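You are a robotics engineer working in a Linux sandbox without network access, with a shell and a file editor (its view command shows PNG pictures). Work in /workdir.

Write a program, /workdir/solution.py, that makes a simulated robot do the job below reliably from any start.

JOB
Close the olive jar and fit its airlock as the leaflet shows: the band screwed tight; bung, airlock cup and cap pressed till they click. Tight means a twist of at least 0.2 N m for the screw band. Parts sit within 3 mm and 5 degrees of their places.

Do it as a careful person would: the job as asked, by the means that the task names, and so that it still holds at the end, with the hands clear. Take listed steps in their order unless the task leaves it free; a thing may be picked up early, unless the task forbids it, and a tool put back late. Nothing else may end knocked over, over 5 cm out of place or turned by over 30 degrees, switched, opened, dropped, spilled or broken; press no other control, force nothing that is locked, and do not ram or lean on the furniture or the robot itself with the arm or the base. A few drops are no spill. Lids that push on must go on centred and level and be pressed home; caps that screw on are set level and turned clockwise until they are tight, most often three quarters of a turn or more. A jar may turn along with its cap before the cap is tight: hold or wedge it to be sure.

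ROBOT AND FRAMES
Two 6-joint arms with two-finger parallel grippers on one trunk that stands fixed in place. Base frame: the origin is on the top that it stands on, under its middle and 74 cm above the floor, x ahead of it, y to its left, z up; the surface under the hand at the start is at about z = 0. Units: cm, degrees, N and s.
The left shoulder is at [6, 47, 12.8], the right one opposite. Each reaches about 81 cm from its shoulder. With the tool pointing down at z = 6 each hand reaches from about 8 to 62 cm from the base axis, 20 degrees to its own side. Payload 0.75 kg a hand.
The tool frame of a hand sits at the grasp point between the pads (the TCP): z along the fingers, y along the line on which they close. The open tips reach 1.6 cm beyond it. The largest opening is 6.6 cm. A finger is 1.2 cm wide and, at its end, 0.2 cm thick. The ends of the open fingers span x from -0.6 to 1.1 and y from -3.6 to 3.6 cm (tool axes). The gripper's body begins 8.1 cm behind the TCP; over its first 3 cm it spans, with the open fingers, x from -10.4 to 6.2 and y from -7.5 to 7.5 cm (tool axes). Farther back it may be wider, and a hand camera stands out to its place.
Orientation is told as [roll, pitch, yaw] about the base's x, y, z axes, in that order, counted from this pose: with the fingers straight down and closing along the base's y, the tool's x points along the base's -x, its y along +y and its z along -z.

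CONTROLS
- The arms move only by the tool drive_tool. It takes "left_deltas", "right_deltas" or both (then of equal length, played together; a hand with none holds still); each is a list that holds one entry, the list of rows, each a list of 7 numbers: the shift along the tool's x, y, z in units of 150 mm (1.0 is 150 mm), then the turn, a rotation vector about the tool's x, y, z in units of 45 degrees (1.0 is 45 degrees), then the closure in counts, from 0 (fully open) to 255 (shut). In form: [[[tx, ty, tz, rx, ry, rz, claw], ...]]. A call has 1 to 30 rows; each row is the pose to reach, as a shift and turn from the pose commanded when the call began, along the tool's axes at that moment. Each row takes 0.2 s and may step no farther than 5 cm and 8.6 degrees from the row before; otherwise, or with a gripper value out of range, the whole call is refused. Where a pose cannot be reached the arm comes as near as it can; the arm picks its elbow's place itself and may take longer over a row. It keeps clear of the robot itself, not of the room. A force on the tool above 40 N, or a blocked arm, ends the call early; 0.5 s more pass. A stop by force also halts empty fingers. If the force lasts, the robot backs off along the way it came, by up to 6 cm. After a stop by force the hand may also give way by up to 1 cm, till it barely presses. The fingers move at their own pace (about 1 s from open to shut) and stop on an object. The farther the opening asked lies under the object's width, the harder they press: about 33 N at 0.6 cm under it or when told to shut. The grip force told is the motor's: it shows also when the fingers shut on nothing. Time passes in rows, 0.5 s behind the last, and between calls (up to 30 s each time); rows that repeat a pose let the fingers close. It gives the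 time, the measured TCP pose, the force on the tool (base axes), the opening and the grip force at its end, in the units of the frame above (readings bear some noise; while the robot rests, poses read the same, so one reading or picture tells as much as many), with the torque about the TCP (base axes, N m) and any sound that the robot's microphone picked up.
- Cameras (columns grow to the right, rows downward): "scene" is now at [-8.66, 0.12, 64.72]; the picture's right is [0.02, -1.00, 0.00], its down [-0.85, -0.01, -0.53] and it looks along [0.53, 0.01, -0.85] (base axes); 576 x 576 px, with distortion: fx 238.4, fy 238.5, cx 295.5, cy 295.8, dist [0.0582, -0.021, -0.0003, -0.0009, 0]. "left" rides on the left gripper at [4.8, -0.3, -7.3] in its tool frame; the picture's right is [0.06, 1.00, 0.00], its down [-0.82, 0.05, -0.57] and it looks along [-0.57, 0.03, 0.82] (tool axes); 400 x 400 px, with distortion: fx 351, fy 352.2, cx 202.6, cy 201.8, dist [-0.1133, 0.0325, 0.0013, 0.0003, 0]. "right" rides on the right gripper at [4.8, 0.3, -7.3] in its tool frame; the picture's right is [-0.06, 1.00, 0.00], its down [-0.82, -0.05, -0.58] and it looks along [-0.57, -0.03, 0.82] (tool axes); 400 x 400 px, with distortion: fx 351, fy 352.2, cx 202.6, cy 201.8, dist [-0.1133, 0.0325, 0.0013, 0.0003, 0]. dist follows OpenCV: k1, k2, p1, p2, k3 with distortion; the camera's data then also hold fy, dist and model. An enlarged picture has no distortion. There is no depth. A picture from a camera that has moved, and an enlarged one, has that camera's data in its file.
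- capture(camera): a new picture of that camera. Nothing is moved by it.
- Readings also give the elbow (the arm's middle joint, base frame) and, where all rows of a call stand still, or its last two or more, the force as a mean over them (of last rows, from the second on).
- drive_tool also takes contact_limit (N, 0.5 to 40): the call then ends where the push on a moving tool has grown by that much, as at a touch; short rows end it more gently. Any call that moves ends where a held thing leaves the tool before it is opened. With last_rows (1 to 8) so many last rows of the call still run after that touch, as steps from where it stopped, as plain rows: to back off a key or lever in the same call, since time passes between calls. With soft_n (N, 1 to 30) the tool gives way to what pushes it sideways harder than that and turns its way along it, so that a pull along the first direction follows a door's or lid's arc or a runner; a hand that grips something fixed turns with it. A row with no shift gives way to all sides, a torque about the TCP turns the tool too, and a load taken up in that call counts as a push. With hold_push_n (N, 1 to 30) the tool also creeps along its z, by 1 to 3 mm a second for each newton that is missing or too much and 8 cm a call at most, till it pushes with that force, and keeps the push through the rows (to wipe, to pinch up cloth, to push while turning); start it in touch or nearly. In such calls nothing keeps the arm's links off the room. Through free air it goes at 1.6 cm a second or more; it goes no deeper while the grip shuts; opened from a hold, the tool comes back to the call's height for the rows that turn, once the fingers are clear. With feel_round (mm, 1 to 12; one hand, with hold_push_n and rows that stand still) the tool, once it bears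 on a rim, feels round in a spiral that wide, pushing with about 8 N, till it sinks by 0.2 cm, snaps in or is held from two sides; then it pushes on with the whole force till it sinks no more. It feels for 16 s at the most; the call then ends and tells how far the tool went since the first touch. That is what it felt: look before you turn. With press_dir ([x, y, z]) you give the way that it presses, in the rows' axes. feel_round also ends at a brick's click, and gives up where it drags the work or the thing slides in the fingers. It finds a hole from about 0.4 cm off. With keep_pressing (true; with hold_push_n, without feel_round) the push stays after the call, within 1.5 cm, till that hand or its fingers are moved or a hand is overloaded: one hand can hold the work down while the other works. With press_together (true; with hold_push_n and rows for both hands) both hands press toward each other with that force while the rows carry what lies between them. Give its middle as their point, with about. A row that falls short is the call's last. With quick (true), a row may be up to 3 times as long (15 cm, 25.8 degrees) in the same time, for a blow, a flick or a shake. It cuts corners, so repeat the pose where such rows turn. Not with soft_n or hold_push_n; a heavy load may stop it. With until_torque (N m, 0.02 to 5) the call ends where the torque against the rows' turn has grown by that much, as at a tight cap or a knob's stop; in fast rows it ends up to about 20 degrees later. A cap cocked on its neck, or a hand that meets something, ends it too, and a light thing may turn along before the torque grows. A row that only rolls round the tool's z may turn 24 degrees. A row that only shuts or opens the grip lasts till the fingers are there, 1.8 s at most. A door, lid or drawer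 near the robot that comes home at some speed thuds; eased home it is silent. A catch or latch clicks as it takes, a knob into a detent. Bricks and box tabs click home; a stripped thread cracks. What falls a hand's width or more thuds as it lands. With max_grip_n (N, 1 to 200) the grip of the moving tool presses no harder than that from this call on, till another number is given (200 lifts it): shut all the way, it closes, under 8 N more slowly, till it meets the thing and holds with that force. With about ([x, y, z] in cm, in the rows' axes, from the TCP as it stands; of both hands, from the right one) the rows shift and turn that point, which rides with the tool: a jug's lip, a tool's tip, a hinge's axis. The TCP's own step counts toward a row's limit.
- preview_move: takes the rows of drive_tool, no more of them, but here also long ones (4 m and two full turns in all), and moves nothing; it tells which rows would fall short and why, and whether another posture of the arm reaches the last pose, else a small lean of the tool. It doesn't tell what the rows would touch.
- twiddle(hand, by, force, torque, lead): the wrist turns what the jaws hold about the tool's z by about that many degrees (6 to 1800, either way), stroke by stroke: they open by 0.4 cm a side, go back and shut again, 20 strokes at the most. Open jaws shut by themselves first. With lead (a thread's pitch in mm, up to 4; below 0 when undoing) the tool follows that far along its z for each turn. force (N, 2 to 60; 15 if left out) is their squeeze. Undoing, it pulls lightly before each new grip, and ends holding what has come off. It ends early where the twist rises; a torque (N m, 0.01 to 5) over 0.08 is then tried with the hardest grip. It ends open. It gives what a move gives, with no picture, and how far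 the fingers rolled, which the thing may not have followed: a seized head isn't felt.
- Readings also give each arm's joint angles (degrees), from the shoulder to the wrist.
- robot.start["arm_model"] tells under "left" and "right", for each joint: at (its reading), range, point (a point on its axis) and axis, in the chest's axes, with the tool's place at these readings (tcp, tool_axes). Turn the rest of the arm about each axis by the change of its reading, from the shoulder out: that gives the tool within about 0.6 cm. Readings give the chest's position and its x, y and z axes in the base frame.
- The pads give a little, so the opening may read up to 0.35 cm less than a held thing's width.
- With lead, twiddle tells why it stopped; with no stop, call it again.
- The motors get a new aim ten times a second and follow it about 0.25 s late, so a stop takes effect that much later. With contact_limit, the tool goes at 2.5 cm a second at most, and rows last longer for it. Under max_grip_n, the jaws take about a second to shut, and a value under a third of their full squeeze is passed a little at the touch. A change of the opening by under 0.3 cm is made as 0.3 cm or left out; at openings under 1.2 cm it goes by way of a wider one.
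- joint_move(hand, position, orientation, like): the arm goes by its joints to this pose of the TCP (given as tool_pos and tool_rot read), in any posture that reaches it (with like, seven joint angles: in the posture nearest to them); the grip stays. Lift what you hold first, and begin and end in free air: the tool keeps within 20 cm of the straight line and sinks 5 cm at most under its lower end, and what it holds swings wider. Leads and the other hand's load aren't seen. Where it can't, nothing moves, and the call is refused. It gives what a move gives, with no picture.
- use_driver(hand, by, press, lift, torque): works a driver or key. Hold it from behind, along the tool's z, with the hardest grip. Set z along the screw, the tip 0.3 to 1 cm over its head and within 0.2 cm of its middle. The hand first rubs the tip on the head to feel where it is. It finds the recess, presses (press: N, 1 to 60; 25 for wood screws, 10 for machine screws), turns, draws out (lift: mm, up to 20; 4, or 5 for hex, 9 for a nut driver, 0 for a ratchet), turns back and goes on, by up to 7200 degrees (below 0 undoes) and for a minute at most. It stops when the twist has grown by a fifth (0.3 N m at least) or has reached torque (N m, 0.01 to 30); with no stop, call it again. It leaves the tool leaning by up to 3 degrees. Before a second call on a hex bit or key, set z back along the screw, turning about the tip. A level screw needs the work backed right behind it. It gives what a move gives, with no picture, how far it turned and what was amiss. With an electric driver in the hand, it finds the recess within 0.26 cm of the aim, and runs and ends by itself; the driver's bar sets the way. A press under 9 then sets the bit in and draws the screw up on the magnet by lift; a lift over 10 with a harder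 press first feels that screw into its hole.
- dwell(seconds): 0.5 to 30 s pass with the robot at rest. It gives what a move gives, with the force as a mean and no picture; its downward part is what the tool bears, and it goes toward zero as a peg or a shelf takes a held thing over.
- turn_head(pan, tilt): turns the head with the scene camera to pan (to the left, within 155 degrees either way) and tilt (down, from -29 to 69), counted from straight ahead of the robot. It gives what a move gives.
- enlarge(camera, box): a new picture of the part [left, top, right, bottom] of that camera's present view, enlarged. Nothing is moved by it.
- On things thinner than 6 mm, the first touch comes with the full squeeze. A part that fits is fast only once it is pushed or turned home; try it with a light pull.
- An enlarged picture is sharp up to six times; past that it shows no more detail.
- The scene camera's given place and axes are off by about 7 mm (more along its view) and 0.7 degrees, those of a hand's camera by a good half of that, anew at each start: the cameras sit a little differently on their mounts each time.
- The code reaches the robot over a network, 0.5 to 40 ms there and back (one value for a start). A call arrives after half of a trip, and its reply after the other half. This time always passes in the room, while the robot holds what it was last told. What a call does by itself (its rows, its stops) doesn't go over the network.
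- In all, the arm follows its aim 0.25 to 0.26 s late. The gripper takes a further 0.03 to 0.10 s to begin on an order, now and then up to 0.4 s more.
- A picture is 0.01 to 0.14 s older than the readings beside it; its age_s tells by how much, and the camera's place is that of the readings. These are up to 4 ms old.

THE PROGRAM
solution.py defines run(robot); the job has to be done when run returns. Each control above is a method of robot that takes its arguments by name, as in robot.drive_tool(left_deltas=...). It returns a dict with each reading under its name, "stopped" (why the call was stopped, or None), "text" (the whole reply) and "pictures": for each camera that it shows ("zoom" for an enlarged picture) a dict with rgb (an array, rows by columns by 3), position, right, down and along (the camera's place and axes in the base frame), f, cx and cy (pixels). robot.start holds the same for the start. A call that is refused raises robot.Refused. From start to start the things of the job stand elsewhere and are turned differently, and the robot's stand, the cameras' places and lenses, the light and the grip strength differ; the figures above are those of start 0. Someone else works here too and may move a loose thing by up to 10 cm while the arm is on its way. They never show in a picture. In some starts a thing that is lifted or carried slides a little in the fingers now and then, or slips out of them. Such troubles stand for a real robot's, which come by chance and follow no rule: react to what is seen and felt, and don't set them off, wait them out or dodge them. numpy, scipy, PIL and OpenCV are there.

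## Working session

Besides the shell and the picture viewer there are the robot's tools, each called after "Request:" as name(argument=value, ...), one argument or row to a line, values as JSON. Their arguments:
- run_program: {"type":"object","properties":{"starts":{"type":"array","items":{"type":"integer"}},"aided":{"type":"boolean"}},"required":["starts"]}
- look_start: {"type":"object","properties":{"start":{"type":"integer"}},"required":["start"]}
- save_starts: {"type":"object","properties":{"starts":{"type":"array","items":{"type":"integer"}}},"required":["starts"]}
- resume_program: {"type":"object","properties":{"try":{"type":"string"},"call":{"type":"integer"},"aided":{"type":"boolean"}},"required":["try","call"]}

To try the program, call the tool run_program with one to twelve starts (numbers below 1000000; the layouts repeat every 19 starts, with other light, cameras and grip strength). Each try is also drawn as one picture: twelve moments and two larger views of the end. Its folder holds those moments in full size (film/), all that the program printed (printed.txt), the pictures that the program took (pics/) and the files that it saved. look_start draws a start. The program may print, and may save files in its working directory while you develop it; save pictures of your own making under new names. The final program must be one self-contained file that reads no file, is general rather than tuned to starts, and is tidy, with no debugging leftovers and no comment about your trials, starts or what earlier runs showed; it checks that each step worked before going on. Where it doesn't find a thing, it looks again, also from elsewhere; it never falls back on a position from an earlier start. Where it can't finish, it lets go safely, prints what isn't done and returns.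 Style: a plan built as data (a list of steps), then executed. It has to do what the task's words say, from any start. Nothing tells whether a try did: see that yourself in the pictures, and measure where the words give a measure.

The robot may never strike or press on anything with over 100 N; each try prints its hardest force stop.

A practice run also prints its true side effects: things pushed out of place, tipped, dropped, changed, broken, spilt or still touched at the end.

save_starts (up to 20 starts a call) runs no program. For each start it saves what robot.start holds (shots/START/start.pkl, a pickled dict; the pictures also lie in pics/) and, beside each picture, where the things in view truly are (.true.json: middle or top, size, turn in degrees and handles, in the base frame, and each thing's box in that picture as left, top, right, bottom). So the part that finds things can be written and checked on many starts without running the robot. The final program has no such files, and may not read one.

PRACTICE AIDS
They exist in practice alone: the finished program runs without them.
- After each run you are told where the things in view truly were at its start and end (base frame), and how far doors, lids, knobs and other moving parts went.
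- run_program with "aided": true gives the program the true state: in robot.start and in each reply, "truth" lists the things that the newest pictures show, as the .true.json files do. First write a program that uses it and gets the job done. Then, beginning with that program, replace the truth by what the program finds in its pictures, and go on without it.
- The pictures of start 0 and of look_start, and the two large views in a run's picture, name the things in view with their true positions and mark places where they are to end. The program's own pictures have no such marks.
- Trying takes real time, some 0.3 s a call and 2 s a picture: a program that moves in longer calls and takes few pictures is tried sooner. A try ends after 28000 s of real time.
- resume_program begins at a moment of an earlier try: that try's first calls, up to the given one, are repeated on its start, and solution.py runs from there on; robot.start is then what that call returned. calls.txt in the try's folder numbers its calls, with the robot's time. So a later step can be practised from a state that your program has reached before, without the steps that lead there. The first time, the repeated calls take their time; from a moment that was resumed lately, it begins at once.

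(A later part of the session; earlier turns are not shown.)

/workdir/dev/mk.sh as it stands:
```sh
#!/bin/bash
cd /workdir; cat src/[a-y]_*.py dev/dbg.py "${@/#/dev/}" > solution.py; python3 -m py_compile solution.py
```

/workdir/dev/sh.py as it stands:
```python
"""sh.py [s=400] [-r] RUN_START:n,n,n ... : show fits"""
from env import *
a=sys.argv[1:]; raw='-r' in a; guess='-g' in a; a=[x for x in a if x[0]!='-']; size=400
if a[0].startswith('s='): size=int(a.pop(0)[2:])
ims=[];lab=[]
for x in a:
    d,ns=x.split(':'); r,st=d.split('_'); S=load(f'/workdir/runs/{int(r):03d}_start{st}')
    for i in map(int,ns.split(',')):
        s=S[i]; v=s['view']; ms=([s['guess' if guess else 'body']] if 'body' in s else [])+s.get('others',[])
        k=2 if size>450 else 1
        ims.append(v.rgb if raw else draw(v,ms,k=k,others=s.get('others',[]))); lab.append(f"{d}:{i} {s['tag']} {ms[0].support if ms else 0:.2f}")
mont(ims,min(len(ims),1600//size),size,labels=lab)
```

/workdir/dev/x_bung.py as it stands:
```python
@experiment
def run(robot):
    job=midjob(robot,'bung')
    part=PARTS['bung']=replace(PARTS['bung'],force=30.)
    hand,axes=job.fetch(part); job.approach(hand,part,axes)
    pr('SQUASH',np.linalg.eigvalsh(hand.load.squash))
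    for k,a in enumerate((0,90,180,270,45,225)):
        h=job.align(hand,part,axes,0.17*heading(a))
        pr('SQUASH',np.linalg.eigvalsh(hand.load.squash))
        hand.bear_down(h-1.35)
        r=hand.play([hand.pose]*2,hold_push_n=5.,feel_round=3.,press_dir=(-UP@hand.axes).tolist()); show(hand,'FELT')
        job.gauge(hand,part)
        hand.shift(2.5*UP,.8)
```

Request:
resume_program(
  try="024_start6",
  call=201,
  aided=true,
)

```text
start 6: the program ran to its end; ended at 503 s after 48 calls; force stops 0; side effects: oj bung is still touched; picture: runs/026_start6/film.png
truly, at the start (base frame, cm): olive jar middle [23.5, 3.2, 8.3], turned -113.0 degrees; stoneware weight middle [42.1, 39.9, 1.3], turned -113.0 degrees; rubber seal middle [11.4, 26.7, 0.4], turned -106.0 degrees; lid with a hole middle [32.7, 18.8, 1.1], turned 166.0 degrees; airlock float middle [41.5, -31.8, 1.7], turned -125.0 degrees; screw band middle [32.8, 35.4, 0.9], turned 73.0 degrees; rubber bung middle [11.9, 10.2, 1.3], turned -87.0 degrees; airlock cup middle [43.9, -12.3, 1.8], turned -148.0 degrees; airlock cap middle [38.1, -1.0, 0.6], turned -75.0 degrees; airlock holder middle [35.5, -11.0, 1.1], turned -90.0 degrees; leaflet middle [63.8, 22.2, 13.3], turned -81.0 degrees
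truly, at the end (base frame, cm): olive jar middle [23.6, 3.3, 8.3], turned -112.0 degrees; stoneware weight middle [23.5, 3.4, 14.4], turned -140.0 degrees; lid with a hole middle [23.5, 3.4, 17.2], turned 147.0 degrees; airlock float middle [41.5, -31.8, 1.7], turned -125.0 degrees; screw band middle [23.6, 3.3, 16.2], turned -154.0 degrees; rubber bung middle [23.5, 3.3, 18.5], turned -92.0 degrees; airlock cup middle [43.9, -12.3, 1.8], turned -148.0 degrees; airlock cap middle [38.1, -1.0, 0.6], turned -75.0 degrees; airlock holder middle [35.5, -11.0, 1.1], turned -90.0 degrees
5.,feel_round=3.,press_dir=(-UP@hand.axes).tolist()); show(hand,'FELT')
  File "solution.py", line 1695, in play
    r=_play(self,poses,**o)
  File "solution.py", line 847, in play
    raise Trouble(f"the {self.side} arm {reply['stopped']}")
<run_path>.Trouble: the left arm stopped in row 2 (left hand): it sank and bears again, or is held from two sides; the commanded pose is now the measured one
```

```bash
cd /workdir; grep -v 'fit#' runs/026_start6/log.txt | cut -c1-420 | head -40; cd dev; sed -i 's/r=hand.play(\[hand.pose\]\*2,hold_push_n=5.,feel_round=3.,press_dir=(-UP@hand.axes).tolist())/r=job.link.call("drive_tool",**{hand.side+"_deltas":[[[0,0,0,0,0,0,hand.claw]]*2]},hold_push_n=5.,feel_round=3.,press_dir=(-UP@hand.axes).tolist())/' x_bung.py; ./mk.sh x_bung.py
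```

```text
[4 385]    TRUE weight [-0.1  0.1 14.4] tilt 0; lid [-0.1  0.1 17.2] tilt 0; band [ 0.   0.  16.2] tilt 0 yaw -154.0; JAR [23.6, 3.3, 8.3, -112.0, 0]
[7 385] SURVEY jar[23.83  3.33]s0:0.78 float[ 41.76 -32.29]s0:0.98 cap[38.2 -1.1]s0:0.97 bung[11.77 10.3 ]s0:0.96 cup[ 44.1  -12.45]s90:0.86 fix 142
[11 405] take left bung
[21 420] approach left bung
[23 429]    TRUE bung [-4.2  0.2 28.3] tilt 0
[23 429] SQUASH [0.8  1.   1.11]
[23 429] align left bung
[26 439]    TRUE bung [-0.5  1.  21.5] tilt 5
[29 449]    TRUE bung [-0.5  0.5 20.6] tilt 3
[31 454]    TRUE bung [-0.2  0.1 20. ] tilt 1
[31 454] SQUASH [1. 1. 1.]
[32 457] bear 0.22 0.0 went [-0.05 -0.12 -0.37] F [-0.7, 4.1, 1.8]
[33 474] TEXT the left tool went since the first touch: [-0.08, 0.03, -0.02]
[33 474] FELT p [23.69  3.99 21.2 ] F [-1.1, 4.3, 4.3] [1.02, -0.06, 9.68] M [-0.15, -0.05, 0.01] w 2.48 32.9
[34 474]    TRUE bung [-0.3  0.  19.6] tilt 1
[34 474] GAUGE bung held [-0.35  0.07  1.19] slant 1.5 sup 0.99 w 2.48
[35 479] align left bung
[38 483]    TRUE bung [ 0.  -0.1 21.1] tilt 0
[42 492]    TRUE bung [-0.1 -0.1 20.1] tilt 0
[42 492] SQUASH [1. 1. 1.]
[43 496] bear 0.34 0.0 went [ 0.01 -0.09 -0.4 ] F [0.6, -1.1, 3.7]
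[44 503] STOP stopped in row 2 (left hand): it sank and bears again, or is held from two sides; the commanded pose is now the measured one
[44 503] TEXT the left tool went since the first touch: [-0.01, 0.22, -1.08]
[44 503] TROUBLE the left arm stopped in row 2 (left hand): it sank and bears again, or is held from two sides; the commanded pose is now the measured one
[44 503] Traceback (most recent call last):
  File "solution.py", line 1747, in run
    try: f(resumed(robot))
         ~^^^^^^^^^^^^^^^^
  File "solution.py", line 1761, in run
    r=hand.play([hand.pose]*2,hold_push_n=5.,feel_round=3.,press_dir=(-UP@hand.axes).tolist()); show(hand,'FELT')
  File "solution.py", line 1695, in play
    r=_play(self,poses,**o)
  File "solution.py", line 847, in play
    raise Trouble(f"the {self.side} arm {reply['stopped']}")
<run_path>.Trouble: the left arm stopped in row 2 (left hand): it sank and bears again, or is held from two sides; the commanded pose is now the measured one
```

Request:
resume_program(
  try="024_start6",
  call=201,
  aided=true,
)

```text
start 6: the program ran to its end; ended at 632 s after 89 calls; force stops 0; side effects: oj bung is still touched; picture: runs/027_start6/film.png
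truly, at the start (base frame, cm): olive jar middle [23.5, 3.2, 8.3], turned -113.0 degrees; stoneware weight middle [42.1, 39.9, 1.3], turned -113.0 degrees; rubber seal middle [11.4, 26.7, 0.4], turned -106.0 degrees; lid with a hole middle [32.7, 18.8, 1.1], turned 166.0 degrees; airlock float middle [41.5, -31.8, 1.7], turned -125.0 degrees; screw band middle [32.8, 35.4, 0.9], turned 73.0 degrees; rubber bung middle [11.9, 10.2, 1.3], turned -87.0 degrees; airlock cup middle [43.9, -12.3, 1.8], turned -148.0 degrees; airlock cap middle [38.1, -1.0, 0.6], turned -75.0 degrees; airlock holder middle [35.5, -11.0, 1.1], turned -90.0 degrees; leaflet middle [63.8, 22.2, 13.3], turned -81.0 degrees
truly, at the end (base frame, cm): olive jar middle [23.6, 3.2, 8.3], turned -112.0 degrees; lid with a hole middle [23.5, 3.3, 17.2], turned 147.0 degrees; airlock float middle [41.5, -31.8, 1.7], turned -125.0 degrees; screw band middle [23.6, 3.2, 16.2], turned -154.0 degrees; rubber bung middle [23.5, 3.2, 19.5], turned -91.0 degrees; airlock cup middle [43.9, -12.3, 1.8], turned -148.0 degrees; airlock cap middle [38.1, -1.0, 0.6], turned -75.0 degrees; airlock holder middle [35.5, -11.0, 1.1], turned -90.0 degrees
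```

```bash
cd /workdir; grep -v 'fit#' runs/027_start6/log.txt | cut -c1-330 | tail -n +14 | head -90
```

```text
[33 475] TEXT the left tool went since the first touch: [0.34, -0.44, -0.75]
[33 475] FELT p [24.26  3.19 20.43] F [-1.3, 2.3, -0.5] [0.87, -0.26, 9.58] M [-0.25, -0.12, -0.03] w 2.48 32.8
[34 475]    TRUE bung [ 0.  -0.2 19.1] tilt 17
[34 475] GAUGE bung held [-0.1   0.2   0.74] slant 17.5 sup 1.00 w 2.48
[35 481] align left bung
[38 485]    TRUE bung [ 0.  -0.1 21.3] tilt 1
[40 490]    TRUE bung [-0.2  0.  20.1] tilt 2
[40 490] SQUASH [1. 1. 1.]
[41 494] bear 0.34 0.0 went [-0.04  0.01 -0.41] F [-0.5, -0.3, 3.2]
[42 511] TEXT the left tool went since the first touch: [0.05, -0.21, -0.05]
[42 511] FELT p [24.    3.54 20.79] F [-2.4, 3.6, 14.0] [-0.62, -0.06, 9.02] M [0.37, 0.24, -0.07] w 2.48 32.8
[43 511]    TRUE bung [-0.2 -0.2 19.6] tilt 0
[43 511] GAUGE bung held [-0.11 -0.24  1.21] slant 1.7 sup 0.97 w 2.48
[44 515] align left bung
[47 520]    TRUE bung [-0.1  0.  21.3] tilt 2
[51 529]    TRUE bung [ 0.   0.1 20. ] tilt 1
[51 529] SQUASH [1. 1. 1.]
[52 532] bear 0.26 0.0 went [-0.03  0.02 -0.28] F [1.1, -1.3, 3.8]
[53 542] STOP stopped in row 2 (left hand): it sank and bears again, or is held from two sides; the commanded pose is now the measured one
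[53 542] TEXT the left tool went since the first touch: [-0.09, -0.18, -1.12]
[53 542] FELT p [24.1   3.76 19.65] F [-0.3, 4.3, 2.3] [0.04, 0.21, 8.28] M [-0.17, 0.0, 0.03] w 2.48 33.4
[54 542]    TRUE lid [-0.1  0.  17.2] tilt 0; bung [-0.1  0.  18.5] tilt 1
[54 542] GAUGE bung held [-0.06  0.04  0.1 ] slant 1.5 sup 1.00 w 2.48
[55 546] align left bung
[58 550]    TRUE bung [-0.1  0.  21.2] tilt 2
[61 557]    TRUE band [ 0.   0.  16.2] tilt 0 yaw -154.0; bung [-0.1  0.3 20.1] tilt 1
[61 557] SQUASH [1. 1. 1.]
[62 560] bear 0.33 0.0 went [ 0.    0.05 -0.44] F [0.2, -0.3, 4.3]
[63 569] STOP stopped in row 2 (left hand): it sank and bears again, or is held from two sides; the commanded pose is now the measured one
[63 569] TEXT the left tool went since the first touch: [0.11, -0.43, -1.12]
[63 569] FELT p [24.15  3.67 19.6 ] F [-1.2, 4.9, 3.1] [-0.27, 0.95, 8.45] M [-0.16, -0.07, 0.02] w 2.48 32.9
[64 569]    TRUE lid [-0.1  0.1 17.2] tilt 0; bung [-0.1  0.  18.5] tilt 3; JAR [23.6, 3.2, 8.3, -112.0, 0]
[64 569] GAUGE bung held [-0.09  0.07  0.11] slant 3.1 sup 1.00 w 2.48
[65 573] align left bung
[68 577]    TRUE bung [-0.3 -0.1 21.2] tilt 1; JAR [23.6, 3.3, 8.3, -112.0, 0]
[71 583]    TRUE bung [-0.3  0.  20.1] tilt 1
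[71 583] SQUASH [1. 1. 1.]
[72 586] bear 0.39 0.0 went [-0.1  -0.01 -0.43] F [1.1, -1.2, 4.0]
[73 603] TEXT the left tool went since the first touch: [0.3, 0.25, -0.05]
[73 603] FELT p [24.18  4.04 20.55] F [0.3, -0.7, 9.8] [-0.44, 0.83, 8.76] M [0.07, -0.01, -0.03] w 2.48 33.0
[74 603]    TRUE bung [-0.1  0.2 19.6] tilt 0
[74 603] GAUGE bung held [-0.03  0.24  1.19] slant 0.9 sup 0.97 w 2.48
[75 607] align left bung
[78 611]    TRUE bung [-0.2  0.1 21.1] tilt 1
[81 618]    TRUE bung [-0.1  0.2 20. ] tilt 1
[81 618] SQUASH [1. 1. 1.]
[82 621] bear 0.27 0.0 went [-0.01  0.02 -0.29] F [0.1, -1.6, 3.2]
[83 628] STOP stopped in row 2 (left hand): it sank and bears again, or is held from two sides; the commanded pose is now the measured one
[83 628] TEXT the left tool went since the first touch: [0.04, -0.42, -1.07]
[83 628] FELT p [24.2   3.64 19.48] F [0.3, 5.0, 2.7] [0.44, -0.3, 7.89] M [-0.06, 0.02, 0.03] w 2.48 32.7
[84 628]    TRUE lid [ 0.  -0.1 17.3] tilt 1; band [ 0.  -0.1 16.3] tilt 1 yaw -154.0; bung [ 0.  -0.2 18.6] tilt 1; JAR [23.6, 3.2, 8.3, -112.0, 1]
[84 628] GAUGE bung held [-0.06  0.02  0.1 ] slant 0.6 sup 0.99 w 2.48
```

```bash
cd /workdir/runs; echo == 7; awk '/put bung/{f=1} f' 024_start7/log.txt | grep -v 'fit#' | cut -c1-260 | head -40; echo == 10; awk '/put cup/{f=1} f' 024_start10/log.txt | cut -c1-200 | head -24
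```

```text
== 7
[316 638] put bung
[316 638] take right bung
[319 649]    TRUE band [ 0.   0.  16.2] tilt 0 yaw -37.0; JAR [40.7, 3.8, 8.3, -9.0, 0]
[325 658]    TRUE weight [ 0.1  0.  14.4] tilt 0
[325 658] approach right bung
[327 668]    TRUE bung [-0.6 -5.  26.2] tilt 3
[327 668] align right bung
[328 673] TEXT right hand out of reach, approached as far as the arm can: row 2 (row 2: the arm is stretched; short by 0.6 cm and 1.0 degrees)
[329 674] TEXT right hand out of reach, approached as far as the arm can: row 1 (row 1: the arm is stretched; short by 1.3 cm and 3.0 degrees)
[330 675] TEXT right hand out of reach, approached as far as the arm can: row 1 (row 1: the arm is stretched; short by 0.9 cm and 2.0 degrees)
[331 676] TEXT right hand out of reach, approached as far as the arm can: row 1 (row 1: the arm is stretched; short by 0.7 cm and 2.0 degrees)
[332 677] TEXT right hand out of reach, approached as far as the arm can: row 1 (row 1: the arm is stretched; short by 0.5 cm and 1.0 degrees)
[333 678] TEXT right hand out of reach, approached as far as the arm can: row 1 (row 1: the arm is stretched; short by 0.6 cm and 1.0 degrees)
[334 678]    TRUE bung [-0.6 -1.7 23. ] tilt 7
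[335 683] TEXT right hand out of reach, approached as far as the arm can: row 1 (row 1: the arm is stretched; short by 1.3 cm and 3.0 degrees)
[336 684] TEXT right hand out of reach, approached as far as the arm can: row 1 (row 1: the arm is stretched; short by 1.0 cm and 4.0 degrees)
[337 684] TEXT right hand out of reach, approached as far as the arm can: row 1 (row 1: the arm is stretched; short by 1.1 cm and 4.0 degrees)
[338 685] TEXT right hand out of reach, approached as far as the arm can: row 1 (row 1: the arm is stretched; short by 1.0 cm and 4.0 degrees)
[339 686] TEXT right hand out of reach, approached as far as the arm can: row 1 (row 1: the arm is stretched; short by 1.0 cm and 4.0 degrees)
[340 686] TEXT right hand out of reach, approached as far as the arm can: row 1 (row 1: the arm is stretched; short by 1.1 cm and 4.0 degrees)
[341 686]    TRUE bung [-0.9 -2.1 25.1] tilt 5
[342 692] TEXT right hand out of reach, approached as far as the arm can: row 1 (row 1: the arm is stretched; short by 0.9 cm and 3.0 degrees)
[343 692] TEXT right hand out of reach, approached as far as the arm can: row 1 (row 1: the arm is stretched; short by 0.5 cm and 2.0 degrees)
[344 693] TEXT right hand out of reach, approached as far as the arm can: row 1 (row 1: the arm is stretched; short by 0.9 cm and 2.0 degrees)
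[345 694] TEXT right hand out of reach, approached as far as the arm can: row 1 (row 1: the arm is stretched; short by 0.9 cm and 2.0 degrees)
[346 695] TEXT right hand out of reach, approached as far as the arm can: row 1 (row 1: the arm is stretched; short by 0.5 cm and 2.0 degrees)
[347 696] TEXT right hand out of reach, approached as far as the arm can: row 1 (row 1: the arm is stretched; short by 0.7 cm and 1.0 degrees)
[348 696]    TRUE bung [-1.  -2.1 24.5] tilt 7
[349 700] TEXT right hand out of reach, approached as far as the arm can: row 1 (row 1: the arm is stretched; short by 0.5 cm and 1.0 degrees)
[350 702] TEXT right hand out of reach, approached as far as the arm can: row 5 (row 5: the arm is stretched; short by 0.8 cm and 1.0 degrees)
[351 703] TEXT right hand out of reach, approached as far as the arm can: row 1 (row 1: the arm is stretched; short by 0.8 cm and 1.0 degrees)
[352 704] TEXT right hand out of reach, approached as far as the arm can: row 1 (row 1: the arm is stretched; short by 0.9 cm and 1.0 degrees)
[353 705] TEXT right hand out of reach, approached as far as the arm can: row 1 (row 1: the arm is stretched; short by 0.8 cm and 1.0 degrees)
[354 705] TEXT right hand out of reach, approached as far as the arm can: row 1 (row 1: the arm is stretched; short by 0.4 cm and 1.0 degrees)
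[355 705]    TRUE bung [-0.7 -1.6 24. ] tilt 6
[362 722]    TRUE bung [-0.4 -0.5 21. ] tilt 7
[368 738] STOP stopped in row 9 (right hand): the arm was blocked; the commanded pose is now the measured one
[368 738] TEXT stops so far: 1
[368 738] TROUBLE the right arm stopped in row 9 (right hand): the arm was blocked; the commanded pose is now the measured one
[368 738] clear_up
== 10
[257 469] put cup
[257 469] take right cup
[260 479]    TRUE bung [ 0.  -0.1 18.4] tilt 0
[260 479]   fit#105 cup moved [ 0.55 -1.28 -0.19] turn [ 0.85 -1.38  0.42] at [  5.43 -30.46   1.71] sup 0.91 fill 0.97 
[261 481] TEXT right hand out of reach, approached as far as the arm can: row 1 (row 1: the arm would meet the robot's body; short by 0.4 cm and 0.0 degrees)
[262 481]   fit#106 cup moved [ 0.06 -0.    0.01] turn [ 0.03 -0.05 -0.01] at [  5.29 -30.59   1.54] sup 0.95 fill 0.97 
[263 482] TEXT right hand out of reach, approached as far as the arm can: row 1 (row 1: the arm would meet the robot's body; short by 2.4 cm and 2.0 degrees)
[264 482]   fit#107 cup moved [-0.03 -0.01  0.04] turn [ 0.   -0.01  0.03] at [  5.25 -30.59   1.58] sup 0.95 fill 0.97 
[265 483] TEXT right hand out of reach, approached as far as the arm can: row 1 (row 1: the arm would meet the robot's body; short by 2.3 cm and 2.0 degrees)
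[266 483]   fit#108 cup moved [-0.04  0.04 -0.03] turn [-0.01  0.01 -0.01] at [  5.21 -30.56   1.55] sup 0.96 fill 0.97 
[267 484] TEXT right hand out of reach, approached as far as the arm can: row 1 (row 1: the arm would meet the robot's body; short by 2.3 cm and 2.0 degrees)
[268 484]   fit#109 cup moved [-0.01 -0.01  0.  ] turn [ 0.01 -0.01  0.01] at [  5.2  -30.56   1.55] sup 0.95 fill 0.97 
[269 485] TEXT right hand out of reach, approached as far as the arm can: row 1 (row 1: the arm would meet the robot's body; short by 2.3 cm and 2.0 degrees)
[270 486] TEXT right hand out of reach, approached as far as the arm can: row 1 (row 1: the arm would meet the robot's body; short by 0.5 cm and 0.0 degrees)
[273 491]   fit#110 cup moved [-0.55  0.53 -0.03] turn [-0.69  1.07  1.06] at [  5.   -30.02   5.96] sup 0.10 fill 0.26 
[273 491]   fit#111 cup moved [-0.71 -0.06 -3.5 ] turn [-1.94  3.11 -2.74] at [  4.95 -30.81   2.34] sup 0.78 fill 0.94 
[273 491]   fit#112 cup moved [-0.63 -1.6   0.16] turn [ 0.1   1.27 -3.18] at [  6.14 -31.72   7.33] sup 0.20 fill 0.15 
[273 491]   fit#113 cup moved [ 0.34  0.67 -2.85] turn [ 2.95 -6.3  -3.9 ] at [  4.84 -30.88   2.78] sup 0.67 fill 0.88 
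[273 491]   fit#114 cup moved [-0.33  0.84 -0.14] turn [-0.1  -2.23  2.57] at [  6.99 -28.49   8.61] sup 0.10 fill 0.09 
[273 491]   fit#115 cup moved [0. 0. 0.] turn [0. 0. 0.] at [  2.93 -32.22   4.71] sup 0.00 fill 0.00 
[273 491]   fit#116 cup moved [-0.07 -1.33 -0.08] turn [ 0.54  1.02 -1.18] at [  8.01 -30.52  10.27] sup 0.11 fill 0.07 
[273 491]   fit#117 cup moved [0. 0. 0.] turn [0. 0. 0.] at [  1.36 -33.17   4.59] sup 0.00 fill 0.00 
[273 491] approach right cup
[276 501]   fit#118 cup moved [-0.12  0.04  0.07] turn [ 1.07 -0.7  -0.07] at [14.91 -2.31 21.12] sup 0.40 fill 0.01 
```

```bash
cd /workdir/runs; echo == 14; awk '/put cup/{f=1} f' 024_start14/log.txt | cut -c1-180 | head -64; echo == 6;  awk '/put cup/{f=1} f' 024_start6/log.txt | grep -v 'fit#' | cut -c1-180 | head -90
```

```text
== 14
[699 1252] put cup
[699 1252] take right cup
[700 1259] TEXT stops so far: 2, the hardest at 40 N
[701 1259]    TRUE bung [ 0.   0.1 18.4] tilt 0
[701 1259]   fit#264 cup moved [-1.1   1.36 -0.27] turn [-0.2  -0.74  0.97] at [53.31 -8.56  1.58] sup 0.81 fill 0.92 
[702 1262] TEXT stops so far: 2, the hardest at 40 N
[703 1262]   fit#265 cup moved [ 0.1  -0.14  0.03] turn [0.03 0.1  0.05] at [53.3  -8.67  1.53] sup 0.78 fill 0.91 
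[704 1264] TEXT stops so far: 2, the hardest at 40 N
[705 1266] TEXT stops so far: 2, the hardest at 40 N
[706 1267] TEXT stops so far: 2, the hardest at 40 N
[707 1267]   fit#266 cup moved [0.06 0.04 0.16] turn [-0.14 -0.55 -0.2 ] at [53.02 -9.07  3.67] sup 0.73 fill 0.93 
[707 1267]   fit#267 cup moved [0.06 0.04 0.16] turn [-0.15 -0.58 -0.21] at [53.02 -9.08  3.67] sup 0.73 fill 0.93 
[707 1267]   fit#268 cup moved [0.05 0.03 0.56] turn [ 2.98 11.68 -0.75] at [53.   -9.09  3.79] sup 0.73 fill 0.93 
[707 1267]   fit#269 cup moved [-0.01  0.04 -0.12] turn [ -3.33 -13.09   0.32] at [53.02 -9.07  3.66] sup 0.73 fill 0.93 
[707 1267]   fit#270 cup moved [-0.11 -0.03  1.39] turn [ 1.52  2.07 -2.2 ] at [52.63 -9.18  5.69] sup 0.48 fill 0.90 
[707 1267]   fit#271 cup moved [-0.53  0.02 -0.23] turn [ 0.85 -1.53  2.39] at [52.32 -8.92  2.32] sup 0.37 fill 0.93 
[707 1267]   fit#272 cup moved [-0.1   0.01  0.23] turn [-2.07  1.86  2.99] at [52.42 -8.67  5.03] sup 0.29 fill 0.92 
[707 1267]   fit#273 cup moved [-0.59  0.3  -0.95] turn [-0.21 -0.64 -0.03] at [51.94 -8.75  1.1 ] sup 0.38 fill 0.91 
[707 1267] approach right cup
[708 1277] TEXT stops so far: 2, the hardest at 40 N
[709 1277]    TRUE cup [ 1.2 -9.9 29.3] tilt 179
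[709 1277]   fit#274 cup moved [-0.   -0.04  0.02] turn [-1.56  0.78 -0.04] at [23.3  -4.89 24.34] sup 0.69 fill 0.94 
[709 1277]   fit#275 cup moved [-0.   -0.04  0.02] turn [-1.66  0.76 -0.04] at [23.3  -4.9  24.34] sup 0.68 fill 0.94 
[709 1277]   fit#276 cup moved [-0.29 -0.71 -0.16] turn [ 2.95  1.21 -0.35] at [22.83 -5.78 24.25] sup 0.50 fill 0.91 
[709 1277]   fit#277 cup moved [0.02 0.46 0.23] turn [-4.95  1.03 -0.25] at [23.46 -4.1  24.49] sup 0.45 fill 0.95 
[709 1277]   fit#278 cup moved [-0.37 -0.87  0.1 ] turn [ 0.32  0.66 -0.33] at [22.63 -6.54 24.76] sup 0.46 fill 0.91 
[709 1277]   fit#279 cup moved [-0.43 -1.01  0.94] turn [-1.24  1.15  0.34] at [23.14 -4.85 25.34] sup 0.42 fill 0.92 
[709 1277]   fit#280 cup moved [-0.12 -0.32  0.14] turn [ 0.54 -1.42  0.98] at [22.9  -6.41 25.12] sup 0.38 fill 0.92 
[709 1277]   fit#281 cup moved [-0.24 -0.73  0.68] turn [1.08 0.73 0.92] at [23.48 -3.97 25.41] sup 0.42 fill 0.90 
[709 1277]   fit#282 bung moved [-0.2   0.03  0.15] turn [ 0.97 -0.88  0.  ] at [22.2   5.73  0.6 ] sup 0.80 fill 0.74 rel [  1.46 -10.22   0.01]
[709 1277] align right cup
[710 1284] TEXT stops so far: 2, the hardest at 40 N
[711 1287] TEXT stops so far: 2, the hardest at 40 N
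[712 1287]    TRUE cup [-0.9 -1.7 25.6] tilt 179
[712 1287]   fit#283 cup moved [ 0.02  0.   -0.01] turn [ 0.1  -1.17  0.  ] at [21.39  3.38 20.68] sup 0.68 fill 0.94 
[712 1287]   fit#284 cup moved [ 0.02  0.   -0.01] turn [ 0.12 -1.18  0.  ] at [21.39  3.38 20.68] sup 0.68 fill 0.94 
[712 1287]   fit#285 cup moved [-0.34 -0.72 -0.21] turn [ 1.63  0.15 -0.14] at [20.8   2.27 20.61] sup 0.54 fill 0.91 
[712 1287]   fit#286 cup moved [0.15 0.41 0.12] turn [-7.64  1.4  -0.25] at [21.52  3.81 20.71] sup 0.49 fill 0.95 
[712 1287]   fit#287 cup moved [-0.03 -0.15 -0.02] turn [-2.77 -0.16  0.47] at [21.    2.15 21.14] sup 0.44 fill 0.92 
[712 1287]   fit#288 cup moved [-0.68 -1.47  1.05] turn [2.02 2.56 1.5 ] at [20.74  3.   21.85] sup 0.45 fill 0.94 
[712 1287]   fit#289 cup moved [-0.15 -0.35  0.14] turn [ 1.82 -2.09  1.22] at [20.88  1.79 21.52] sup 0.40 fill 0.93 
[712 1287]   fit#290 cup moved [-0.06  0.04  0.  ] turn [2.42 1.07 1.47] at [21.59  5.01 21.07] sup 0.40 fill 0.88 
[712 1287]   fit#291 bung moved [ 0.31 -0.04  0.02] turn [ 0.   -0.17  0.  ] at [22.15  5.23  0.45] sup 0.86 fill 0.78 rel [-0.71 -1.86  0.  ]
[713 1293] TEXT stops so far: 2, the hardest at 40 N
[714 1295] TEXT stops so far: 2, the hardest at 40 N
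[715 1298] TEXT stops so far: 2, the hardest at 40 N
[716 1300] TEXT stops so far: 2, the hardest at 40 N
[717 1302] TEXT stops so far: 2, the hardest at 40 N
[718 1304] TEXT stops so far: 2, the hardest at 40 N
[719 1304]    TRUE cup [-0.1  0.2 25.3] tilt 179
[719 1304]   fit#292 cup moved [-0.01 -0.02 -0.02] turn [-0.47  0.67 -0.  ] at [22.01  5.18 20.46] sup 0.66 fill 0.94 
[719 1304]   fit#293 cup moved [-0.03 -0.02 -0.02] turn [-0.34  1.07 -0.  ] at [21.97  5.2  20.46] sup 0.66 fill 0.94 
[719 1304]   fit#294 cup moved [-0.29 -0.75 -0.18] turn [ 0.97  0.6  -0.2 ] at [21.59  4.06 20.43] sup 0.42 fill 0.91 
[719 1304]   fit#295 cup moved [-0.03  0.4   0.19] turn [-5.85  1.28 -0.12] at [22.1   5.78 20.58] sup 0.47 fill 0.95 
[719 1304]   fit#296 cup moved [-0.05 -0.03 -0.09] turn [-0.37  1.47 -0.64] at [21.64  4.27 20.8 ] sup 0.43 fill 0.92 
[719 1304]   fit#297 cup moved [-0.61 -1.51  1.05] turn [0.27 2.64 1.26] at [21.57  4.74 21.58] sup 0.43 fill 0.93 
[719 1304]   fit#298 cup moved [-0.15 -0.32  0.11] turn [ 0.5  -0.84  0.56] at [21.58  3.62 21.33] sup 0.38 fill 0.92 
[719 1304]   fit#299 cup moved [0.11 1.11 0.84] turn [-1.16 -0.98 -1.07] at [22.71  7.75 21.58] sup 0.38 fill 0.99 
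[719 1304]   fit#300 bung moved [ 0.01 -0.01  0.03] turn [-0.  0. -0.] at [22.1   5.23  0.48] sup 0.98 fill 0.94 rel [-0.09 -0.04  0.  ]
[720 1311] TEXT stops so far: 2, the hardest at 40 N
[721 1313] TEXT stops so far: 2, the hardest at 40 N
[722 1316] TEXT stops so far: 2, the hardest at 40 N
[723 1318] TEXT stops so far: 2, the hardest at 40 N
[724 1320] TEXT stops so far: 2, the hardest at 40 N
== 6
[456 917] put cup
[456 917] take right cup
[459 927]    TRUE bung [-0.1  0.1 18.4] tilt 0
[465 935]    TRUE band [ 0.   0.  16.2] tilt 0 yaw -154.0
[465 935] approach right cup
[467 941]    TRUE cup [ -2.7 -10.6  26.5] tilt 4
[467 941] align right cup
[470 951]    TRUE cup [-1.3 -1.4 23.6] tilt 1
[476 966]    TRUE cup [-0.1  0.2 23.7] tilt 1
[476 966] TROUBLE the cup is not where it was expected
[476 966] clear_up
[478 971] set_down right cup
[482 983] STOP stopped in row 8 (right hand): the force on the tool changed by as much as was asked; the commanded pose now lies on the row's line, as far along as the tool got
[487 990]    TRUE weight [-0.1  0.1 14.4] tilt 0
[489 990] SURVEY jar[24.02  3.42]s0:0.80 float[ 41.76 -32.28]s0:0.98 cap[38.2  -1.09]s0:0.97 cup[ 14.2  -14.37]s90:0.91 fix 142
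[489 990] put cup
[489 990] take right cup
[492 1012] TROUBLE the cup is not where it was expected
[492 1012] clear_up
[500 1019] SURVEY jar[23.95  3.38]s0:0.84 float[ 41.76 -32.28]s0:0.99 cap[38.2 -1.1]s0:0.97 cup[ 14.19 -14.38]s90:0.92 fix 142
[500 1019] put cup
[500 1019] take right cup
[503 1040] take right cup
[506 1046] TROUBLE the cup is not where it was expected
[506 1046] clear_up
[514 1055] SURVEY jar[23.95  3.39]s0:0.83 float[ 41.77 -32.29]s0:0.98 cap[38.2 -1.1]s0:0.97 cup[ 14.2  -14.36]s90:0.90 fix 142
[514 1055] put cup
[514 1055] take right cup
[517 1077] TROUBLE the cup is not where it was expected
[517 1077] clear_up
[525 1084] SURVEY jar[23.94  3.39]s0:0.84 float[ 41.76 -32.29]s0:0.99 cap[38.19 -1.11]s0:0.97 cup[ 14.21 -14.36]s90:0.91 fix 142
[525 1084] put cup
[525 1084] take right cup
[528 1106] TROUBLE the cup is not where it was expected
[528 1106] clear_up
[536 1115] SURVEY jar[23.83  3.38]s0:0.85 float[ 41.76 -32.29]s0:0.98 cap[38.2 -1.1]s0:0.97 cup[ 14.2  -14.39]s90:0.91 fix 142
[536 1115] put cup
[536 1115] take right cup
[539 1136] take right cup
[547 1150] approach right cup
[549 1156]    TRUE cup [  1.2 -10.3  27. ] tilt 9
[549 1156] align right cup
[552 1165]    TRUE cup [-1.6 -1.7 23.6] tilt 2
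[555 1174]    TRUE cup [-0.1  0.2 23.6] tilt 1
[556 1177] bear 2.09 0.0 went [ 0.   -0.03 -1.86] F [0.9, -0.6, 3.3]
[557 1177]    TRUE cup [-0.1  0.2 21.7] tilt 3
[557 1177] GAUGE cup held [-0.02 -0.05  0.36] slant 2.7 sup 0.81 w 3.46
[560 1182] in_place cup
[560 1182] come_over cup
[563 1191]    TRUE cup [-0.1  0.1 21.5] tilt 0
[566 1196]    TRUE lid [-0.1  0.1 17.2] tilt 0
[567 1196] GAUGE cup free [-0.03  0.04  0.01] slant 0.5 sup 0.95 w 1.69
[567 1196] press cup
[567 1196] come_over cup
[573 1207] TEXT heard: snap
[573 1207] bear 1.67 8.0 went [ 0.04  0.   -1.44] F [2.2, -4.7, 19.7]
[576 1212] put float
[576 1212] take right float
[579 1220]    TRUE cup [-0.1  0.1 21.4] tilt 0
[583 1225]    TRUE bung [-0.1  0.1 18.4] tilt 0
[587 1230] approach right float
[589 1235]    TRUE float [ 2.7 -4.1 31.8] tilt 1; band [ 0.   0.  16.2] tilt 0 yaw -154.0
[589 1235] align right float
[592 1241]    TRUE float [-0.4  0.  27.8] tilt 1
[594 1244]    TRUE float [-0.1  0.1 27. ] tilt 0
[595 1247] bear 2.85 0.0 went [-0.09  0.07 -2.93] F [-2.2, -8.7, -4.0]
[596 1247]    TRUE float [-0.2  0.1 24.1] tilt 2
[596 1247] GAUGE float held [-0.1  -0.04  2.03] slant 1.9 sup 0.99 w 2.12
[599 1251] in_place float
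[599 1251] come_over float
[601 1253]    TRUE weight [-0.1  0.1 14.4] tilt 0; float [-0.2  0.2 22.1] tilt 0
[601 1253] GAUGE float free [-0.21  0.43 -0.38] slant 3.6 sup 0.90 w 2.56
[601 1253] TROUBLE the float does not lie in its place
[601 1253] clear_up
[609 1261] SURVEY jar[23.97  3.38]s0:0.81 cap[38.2 -1.1]s0:0.97 fix 142
[609 1261] put float
[609 1261] in_place float
[609 1261] come_over float
[615 1279] GAUGE float free [-0.13  0.06 -0.  ] slant 0.7 sup 0.96 w 3.17
[615 1279] put cap
[615 1279] take left cap
[623 1296] approach left cap
[625 1301]    TRUE cap [-5.3  2.5 34.7] tilt 2
[625 1301] align left cap
[628 1307]    TRUE cap [ 0.1  0.2 26.9] tilt 0
[632 1314]    TRUE cap [ 0.   0.  25.8] tilt 0
[633 1316] bear 1.29 3.0 went [-0.01  0.   -1.18] F [0.7, -1.1, 12.1]
[634 1316]    TRUE cap [-0.1  0.1 24.7] tilt 0
[634 1316] GAUGE cap held [ 0.01 -0.01  0.19] slant 0.5 sup 0.98 w 4.14
[637 1321] in_place cap
```

```bash
cd /workdir/runs; awk '/put bung/{f=1} f' 024_start7/log.txt | grep -v 'fit#' | cut -c1-200 | sed -n 40,75p; awk -F'[][ ]' '($2>=467&&$2<=476)||($2>=489&&$2<=506)' 024_start6/log.txt | cut -c1-170; awk -F'[][ ]' '($2>=725)' 024_start14/log.txt | grep -v 'fit#\|so far' | cut -c1-170 | head -30
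```

```text
[368 738] clear_up
[369 739] TEXT stops so far: 1
[370 740] TEXT right hand out of reach, approached as far as the arm can: row 1 (row 1: the arm is stretched; short by 0.8 cm and 0.0 degrees) | stops so far: 1
[370 740] set_down right bung
[371 745] TEXT stops so far: 1
[372 748] STOP stopped in row 11 (right hand): the arm was blocked; the commanded pose is now the measured one
[372 748] TEXT stops so far: 2
[372 748] TROUBLE the right arm stopped in row 11 (right hand): the arm was blocked; the commanded pose is now the measured one
[372 748] clear_up
[373 749] TEXT stops so far: 2
[374 750] TEXT right hand out of reach, approached as far as the arm can: row 1 (row 1: the arm is stretched; short by 0.7 cm and 0.0 degrees) | stops so far: 2
[374 750] set_down right bung
[375 752] TEXT stops so far: 2
[376 756] STOP stopped in row 11 (right hand): the arm was blocked; the commanded pose is now the measured one
[376 756] TEXT stops so far: 3
[376 756] TROUBLE the right arm stopped in row 11 (right hand): the arm was blocked; the commanded pose is now the measured one
[376 756] clear_up
[377 756] TEXT stops so far: 3
[378 757] TEXT right hand out of reach, approached as far as the arm can: row 1 (row 1: the arm is stretched; short by 0.6 cm and 0.0 degrees) | stops so far: 3
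[378 757] set_down right bung
[379 760] TEXT stops so far: 3
[380 763] STOP stopped in row 10 (right hand): the arm was blocked; the commanded pose is now the measured one
[380 763] TEXT stops so far: 4
[380 763] TROUBLE the right arm stopped in row 10 (right hand): the arm was blocked; the commanded pose is now the measured one
[380 763] clear_up
[381 764] TEXT stops so far: 4
[382 764] TEXT right hand out of reach, approached as far as the arm can: row 1 (row 1: the arm is stretched; short by 0.6 cm and 0.0 degrees) | stops so far: 4
[382 764] set_down right bung
[383 767] TEXT stops so far: 4
[384 770] STOP stopped in row 10 (right hand): the arm was blocked; the commanded pose is now the measured one
[384 770] TEXT stops so far: 5
[384 770] TROUBLE the right arm stopped in row 10 (right hand): the arm was blocked; the commanded pose is now the measured one
[384 770] clear_up
[385 771] TEXT stops so far: 5
[386 772] TEXT right hand out of reach, approached as far as the arm can: row 1 (row 1: the arm is stretched; short by 0.6 cm and 0.0 degrees) | stops so far: 5
[386 772] set_down right bung
[467 941]    TRUE cup [ -2.7 -10.6  26.5] tilt 4
[467 941]   fit#327 cup moved [-0.02 -0.01  0.01] turn [ 0.15 -0.12  0.  ] at [22.25 -7.2  23.29] sup 0.77 fill 1.00 
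[467 941]   fit#328 cup moved [-0.02 -0.01  0.01] turn [ 0.16 -0.13  0.  ] at [22.25 -7.19 23.29] sup 0.77 fill 1.00 
[467 941]   fit#329 cup moved [-0.28 -0.38 -0.03] turn [-0.55 -0.49  0.13] at [21.72 -8.02 23.39] sup 0.53 fill 1.00 
[467 941]   fit#330 cup moved [ 0.05 -0.01  0.07] turn [-3.39  3.78  0.23] at [22.38 -6.98 23.26] sup 0.43 fill 1.00 
[467 941]   fit#331 cup moved [-0.55 -0.76  0.1 ] turn [ 1.73 -2.77  0.61] at [21.33 -8.65 23.7 ] sup 0.49 fill 1.00 
[467 941]   fit#332 cup moved [ 0.04 -0.18 -0.  ] turn [-2.44  5.32  1.5 ] at [22.56 -6.64 23.22] sup 0.42 fill 1.00 
[467 941]   fit#333 cup moved [-0.66 -0.42 -0.19] turn [-3.4   0.5   1.14] at [20.83 -8.92 23.97] sup 0.31 fill 1.00 
[467 941]   fit#334 cup moved [-0.55  0.04  0.23] turn [ 0.62 -1.76 -0.95] at [22.7  -5.89 23.87] sup 0.37 fill 0.97 
[467 941]   fit#335 bung moved [ 0.71 -0.26 -0.01] turn [-2.61 -2.47  0.  ] at [25.7   2.33 -0.03] sup 0.88 fill 0.75 rel [ -2.45 -10.59   0.05]
[467 941] align right cup
[470 951]    TRUE cup [-1.3 -1.4 23.6] tilt 1
[470 951]   fit#336 cup moved [ 0.01 -0.01  0.  ] turn [-0.26  0.15 -0.  ] at [23.46  1.9  20.42] sup 0.68 fill 1.00 
[470 951]   fit#337 cup moved [ 0.01 -0.01  0.  ] turn [-0.26  0.16 -0.  ] at [23.46  1.9  20.42] sup 0.68 fill 1.00 
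[470 951]   fit#338 cup moved [-0.13 -0.27  0.06] turn [ 0.23  0.28 -0.08] at [23.04  1.27 20.64] sup 0.42 fill 1.00 
[470 951]   fit#339 cup moved [-0.04  0.07 -0.01] turn [-4.26  0.88 -0.4 ] at [23.67  2.16 20.32] sup 0.51 fill 0.99 
[470 951]   fit#340 cup moved [-0.3  -0.44  0.  ] turn [ 2.66 -2.77  0.37] at [22.8   0.86 20.76] sup 0.36 fill 0.99 
[470 951]   fit#341 cup moved [-0.12 -0.15 -0.06] turn [-2.72  1.33 -0.24] at [23.87  2.46 20.3 ] sup 0.36 fill 0.98 
[470 951]   fit#342 cup moved [ 0.05  0.21 -0.42] turn [ 0.11 -2.16  1.43] at [22.9   1.02 20.76] sup 0.24 fill 0.99 
[470 951]   fit#343 cup moved [-0.15 -0.24 -0.01] turn [ 3.49 -1.95  0.35] at [24.27  3.12 20.8 ] sup 0.29 fill 0.96 
[470 951]   fit#344 bung moved [ 0.09 -0.04  0.  ] turn [-0.24 -0.05  0.  ] at [24.69  3.4   0.32] sup 0.87 fill 0.76 rel [-1.2  -1.58  0.  ]
[476 966]    TRUE cup [-0.1  0.2 23.7] tilt 1
[476 966]   fit#345 cup moved [-0.01  0.02 -0.  ] turn [0.04 0.07 0.  ] at [24.59  3.57 20.48] sup 0.50 fill 1.00 
[476 966]   fit#346 cup moved [-0.01  0.02 -0.  ] turn [0.04 0.07 0.  ] at [24.59  3.57 20.48] sup 0.50 fill 1.00 
[476 966]   fit#347 cup moved [-0.23 -0.31  0.01] turn [-2.68  1.19  0.14] at [24.02  2.68 20.7 ] sup 0.39 fill 0.99 
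[476 966]   fit#348 cup moved [-0.03  0.1  -0.08] turn [-1.62 -0.51 -0.31] at [24.9   3.98 20.34] sup 0.41 fill 1.00 
[476 966]   fit#349 cup moved [-0.41 -0.56  0.01] turn [ 4.62 -2.59 -0.28] at [23.81  2.49 20.8 ] sup 0.32 fill 1.00 
[476 966]   fit#350 cup moved [-0.17 -0.51 -0.03] turn [-1.76 -0.94 -0.87] at [25.09  3.78 20.45] sup 0.30 fill 0.98 
[476 966]   fit#351 cup moved [-0.35 -0.24 -0.45] turn [ 1.21 -2.01  0.79] at [23.62  2.27 20.77] sup 0.23 fill 0.98 
[476 966]   fit#352 cup moved [-0.06 -0.17  0.03] turn [ 4.71 -3.6  -0.22] at [25.6   4.86 20.98] sup 0.24 fill 0.98 
[476 966] TROUBLE the cup is not where it was expected
[476 966] clear_up
[489 990] SURVEY jar[24.02  3.42]s0:0.80 float[ 41.76 -32.28]s0:0.98 cap[38.2  -1.09]s0:0.97 cup[ 14.2  -14.37]s90:0.91 fix 142
[489 990] put cup
[489 990] take right cup
[491 1012]   fit#356 cup moved [ 0.23 -0.5  -0.31] turn [0.02 0.15 6.6 ] at [ 10.92 -14.85   1.5 ] sup 0.66 fill 0.96 
[492 1012] TROUBLE the cup is not where it was expected
[492 1012] clear_up
[500 1019] SURVEY jar[23.95  3.38]s0:0.84 float[ 41.76 -32.28]s0:0.99 cap[38.2 -1.1]s0:0.97 cup[ 14.19 -14.38]s90:0.92 fix 142
[500 1019] put cup
[500 1019] take right cup
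[502 1040]   fit#361 cup moved [ 0.3  -0.52 -0.06] turn [0.26 2.25 6.72] at [ 10.98 -14.91   1.87] sup 0.59 fill 0.97 
[503 1040] take right cup
[505 1046]   fit#363 cup moved [ 0.01  0.06 -0.19] turn [-0.    0.88 -0.17] at [ 10.98 -14.78   1.67] sup 0.70 fill 0.97 
[506 1046] TROUBLE the cup is not where it was expected
[506 1046] clear_up
[726 1322]    TRUE cup [ 0.   0.  25.6] tilt 179
[732 1337]    TRUE cup [-0.1 -0.1 25.2] tilt 176
[733 1343] bear 1.83 0.0 went [-0.04  0.16 -1.68] F [0.7, 1.1, 3.2]
[734 1343]    TRUE weight [-0.1  0.2 14.4] tilt 0; cup [-0.2  0.1 23.5] tilt 176
[734 1343] GAUGE cup held [-0.04  0.21  0.22] slant 3.1 sup 0.81 w 3.42
[737 1348] in_place cup
[737 1348] come_over cup
[740 1358]    TRUE cup [-0.2  2.1 21.9] tilt 147
[740 1358] TROUBLE the cup is not where it was expected
[740 1358] clear_up
[746 1365]    TRUE lid [ 0.   0.1 17.2] tilt 0
[748 1365] SURVEY jar[22.26  4.19]s0:0.84 float[ 27.49 -25.43]s0:0.98 cap[ 13.65 -17.97]s0:0.95 fix 142
[748 1365] put cup
[748 1365] in_place cup
[748 1365] come_over cup
[750 1383] TROUBLE the cup is not where it was expected
[750 1383] clear_up
[758 1390] SURVEY jar[22.27  4.19]s0:0.85 float[ 27.49 -25.43]s0:0.98 cap[ 13.65 -17.97]s0:0.95 fix 142
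[758 1390] put cup
[758 1390] in_place cup
[758 1390] come_over cup
[760 1410] TROUBLE the cup is not where it was expected
[760 1410] clear_up
[768 1417] SURVEY jar[22.26  4.19]s0:0.85 float[ 27.49 -25.43]s0:0.98 cap[ 13.65 -17.97]s0:0.95 fix 142
[768 1417] put cup
[768 1417] in_place cup
[768 1417] come_over cup
[770 1436] TROUBLE the cup is not where it was expected
[770 1436] clear_up
[778 1443] SURVEY jar[22.27  4.19]s0:0.85 float[ 27.49 -25.43]s0:0.99 cap[ 13.65 -17.97]s0:0.95 fix 142
```

View /workdir/runs/024_start7/film.png

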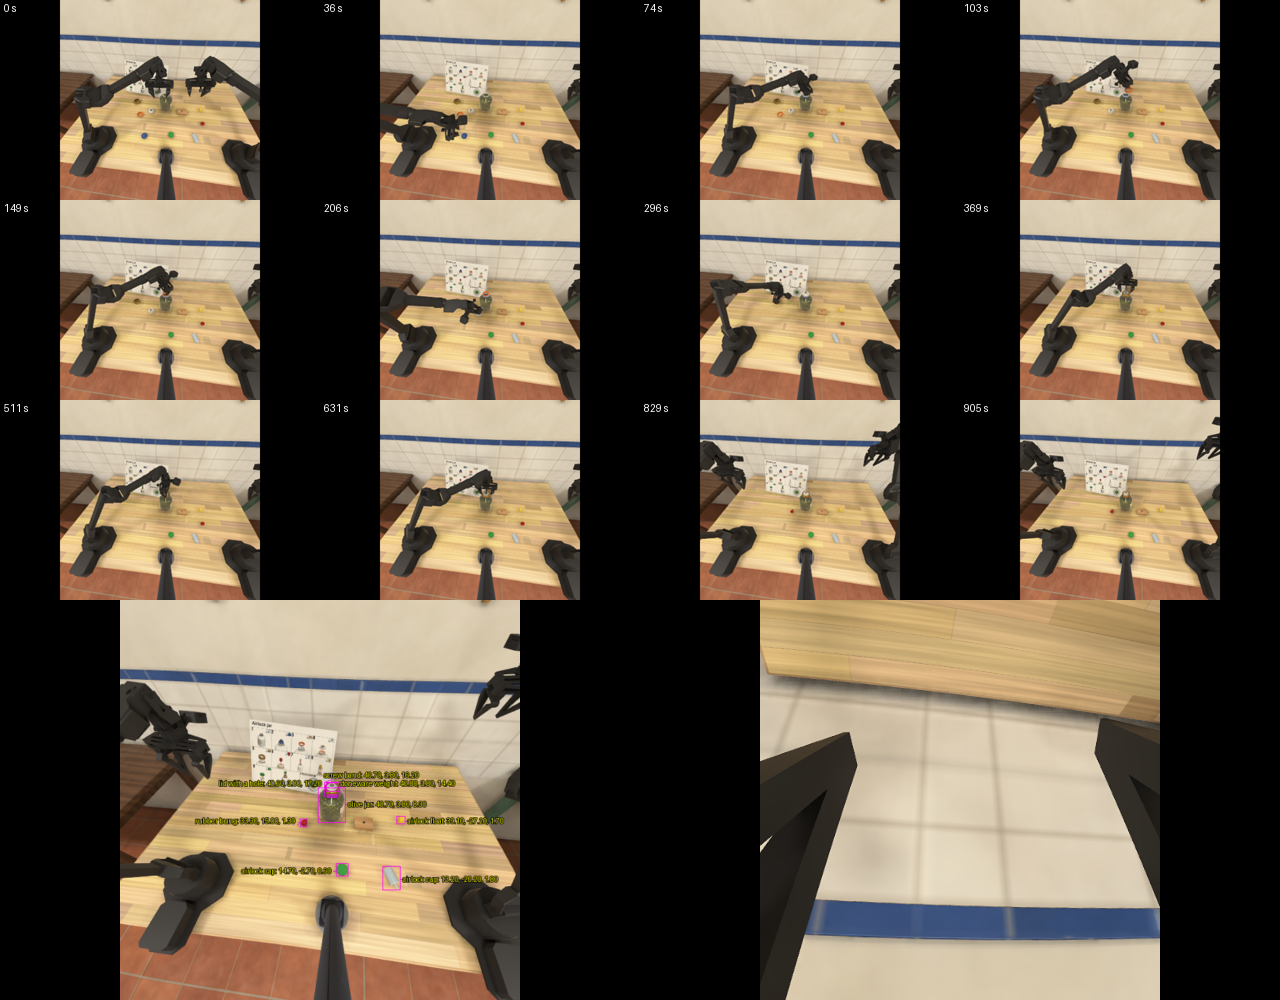

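```bash
cd /workdir/dev; grep -c 'out of reach' ../runs/024*/log.txt; python3 sh.py s=400 24_6:327,336,345,356,361,363 24_14:264,266 24_10:105,109 24_14:292; grep -h 'fit#.* cup' ../runs/024_start12/log.txt ../runs/024_start0/log.txt | awk '{print $(NF>22?1:1)}' | uniq -c | tr '\n' ' '
```

```text
../runs/024_start0/log.txt:13
../runs/024_start10/log.txt:26
../runs/024_start12/log.txt:9
../runs/024_start14/log.txt:1
../runs/024_start6/log.txt:0
../runs/024_start7/log.txt:70
      1 [631       1 [633       1 [637       1 [639       1 [642       1 [646       1 [648       1 [650       1 [659       1 [665       1 [480       1 [482       1 [484       1 [488       1 [490       1 [493       1 [495       3 [497       1 [506       1 [510       1 [517       1 [526 
```

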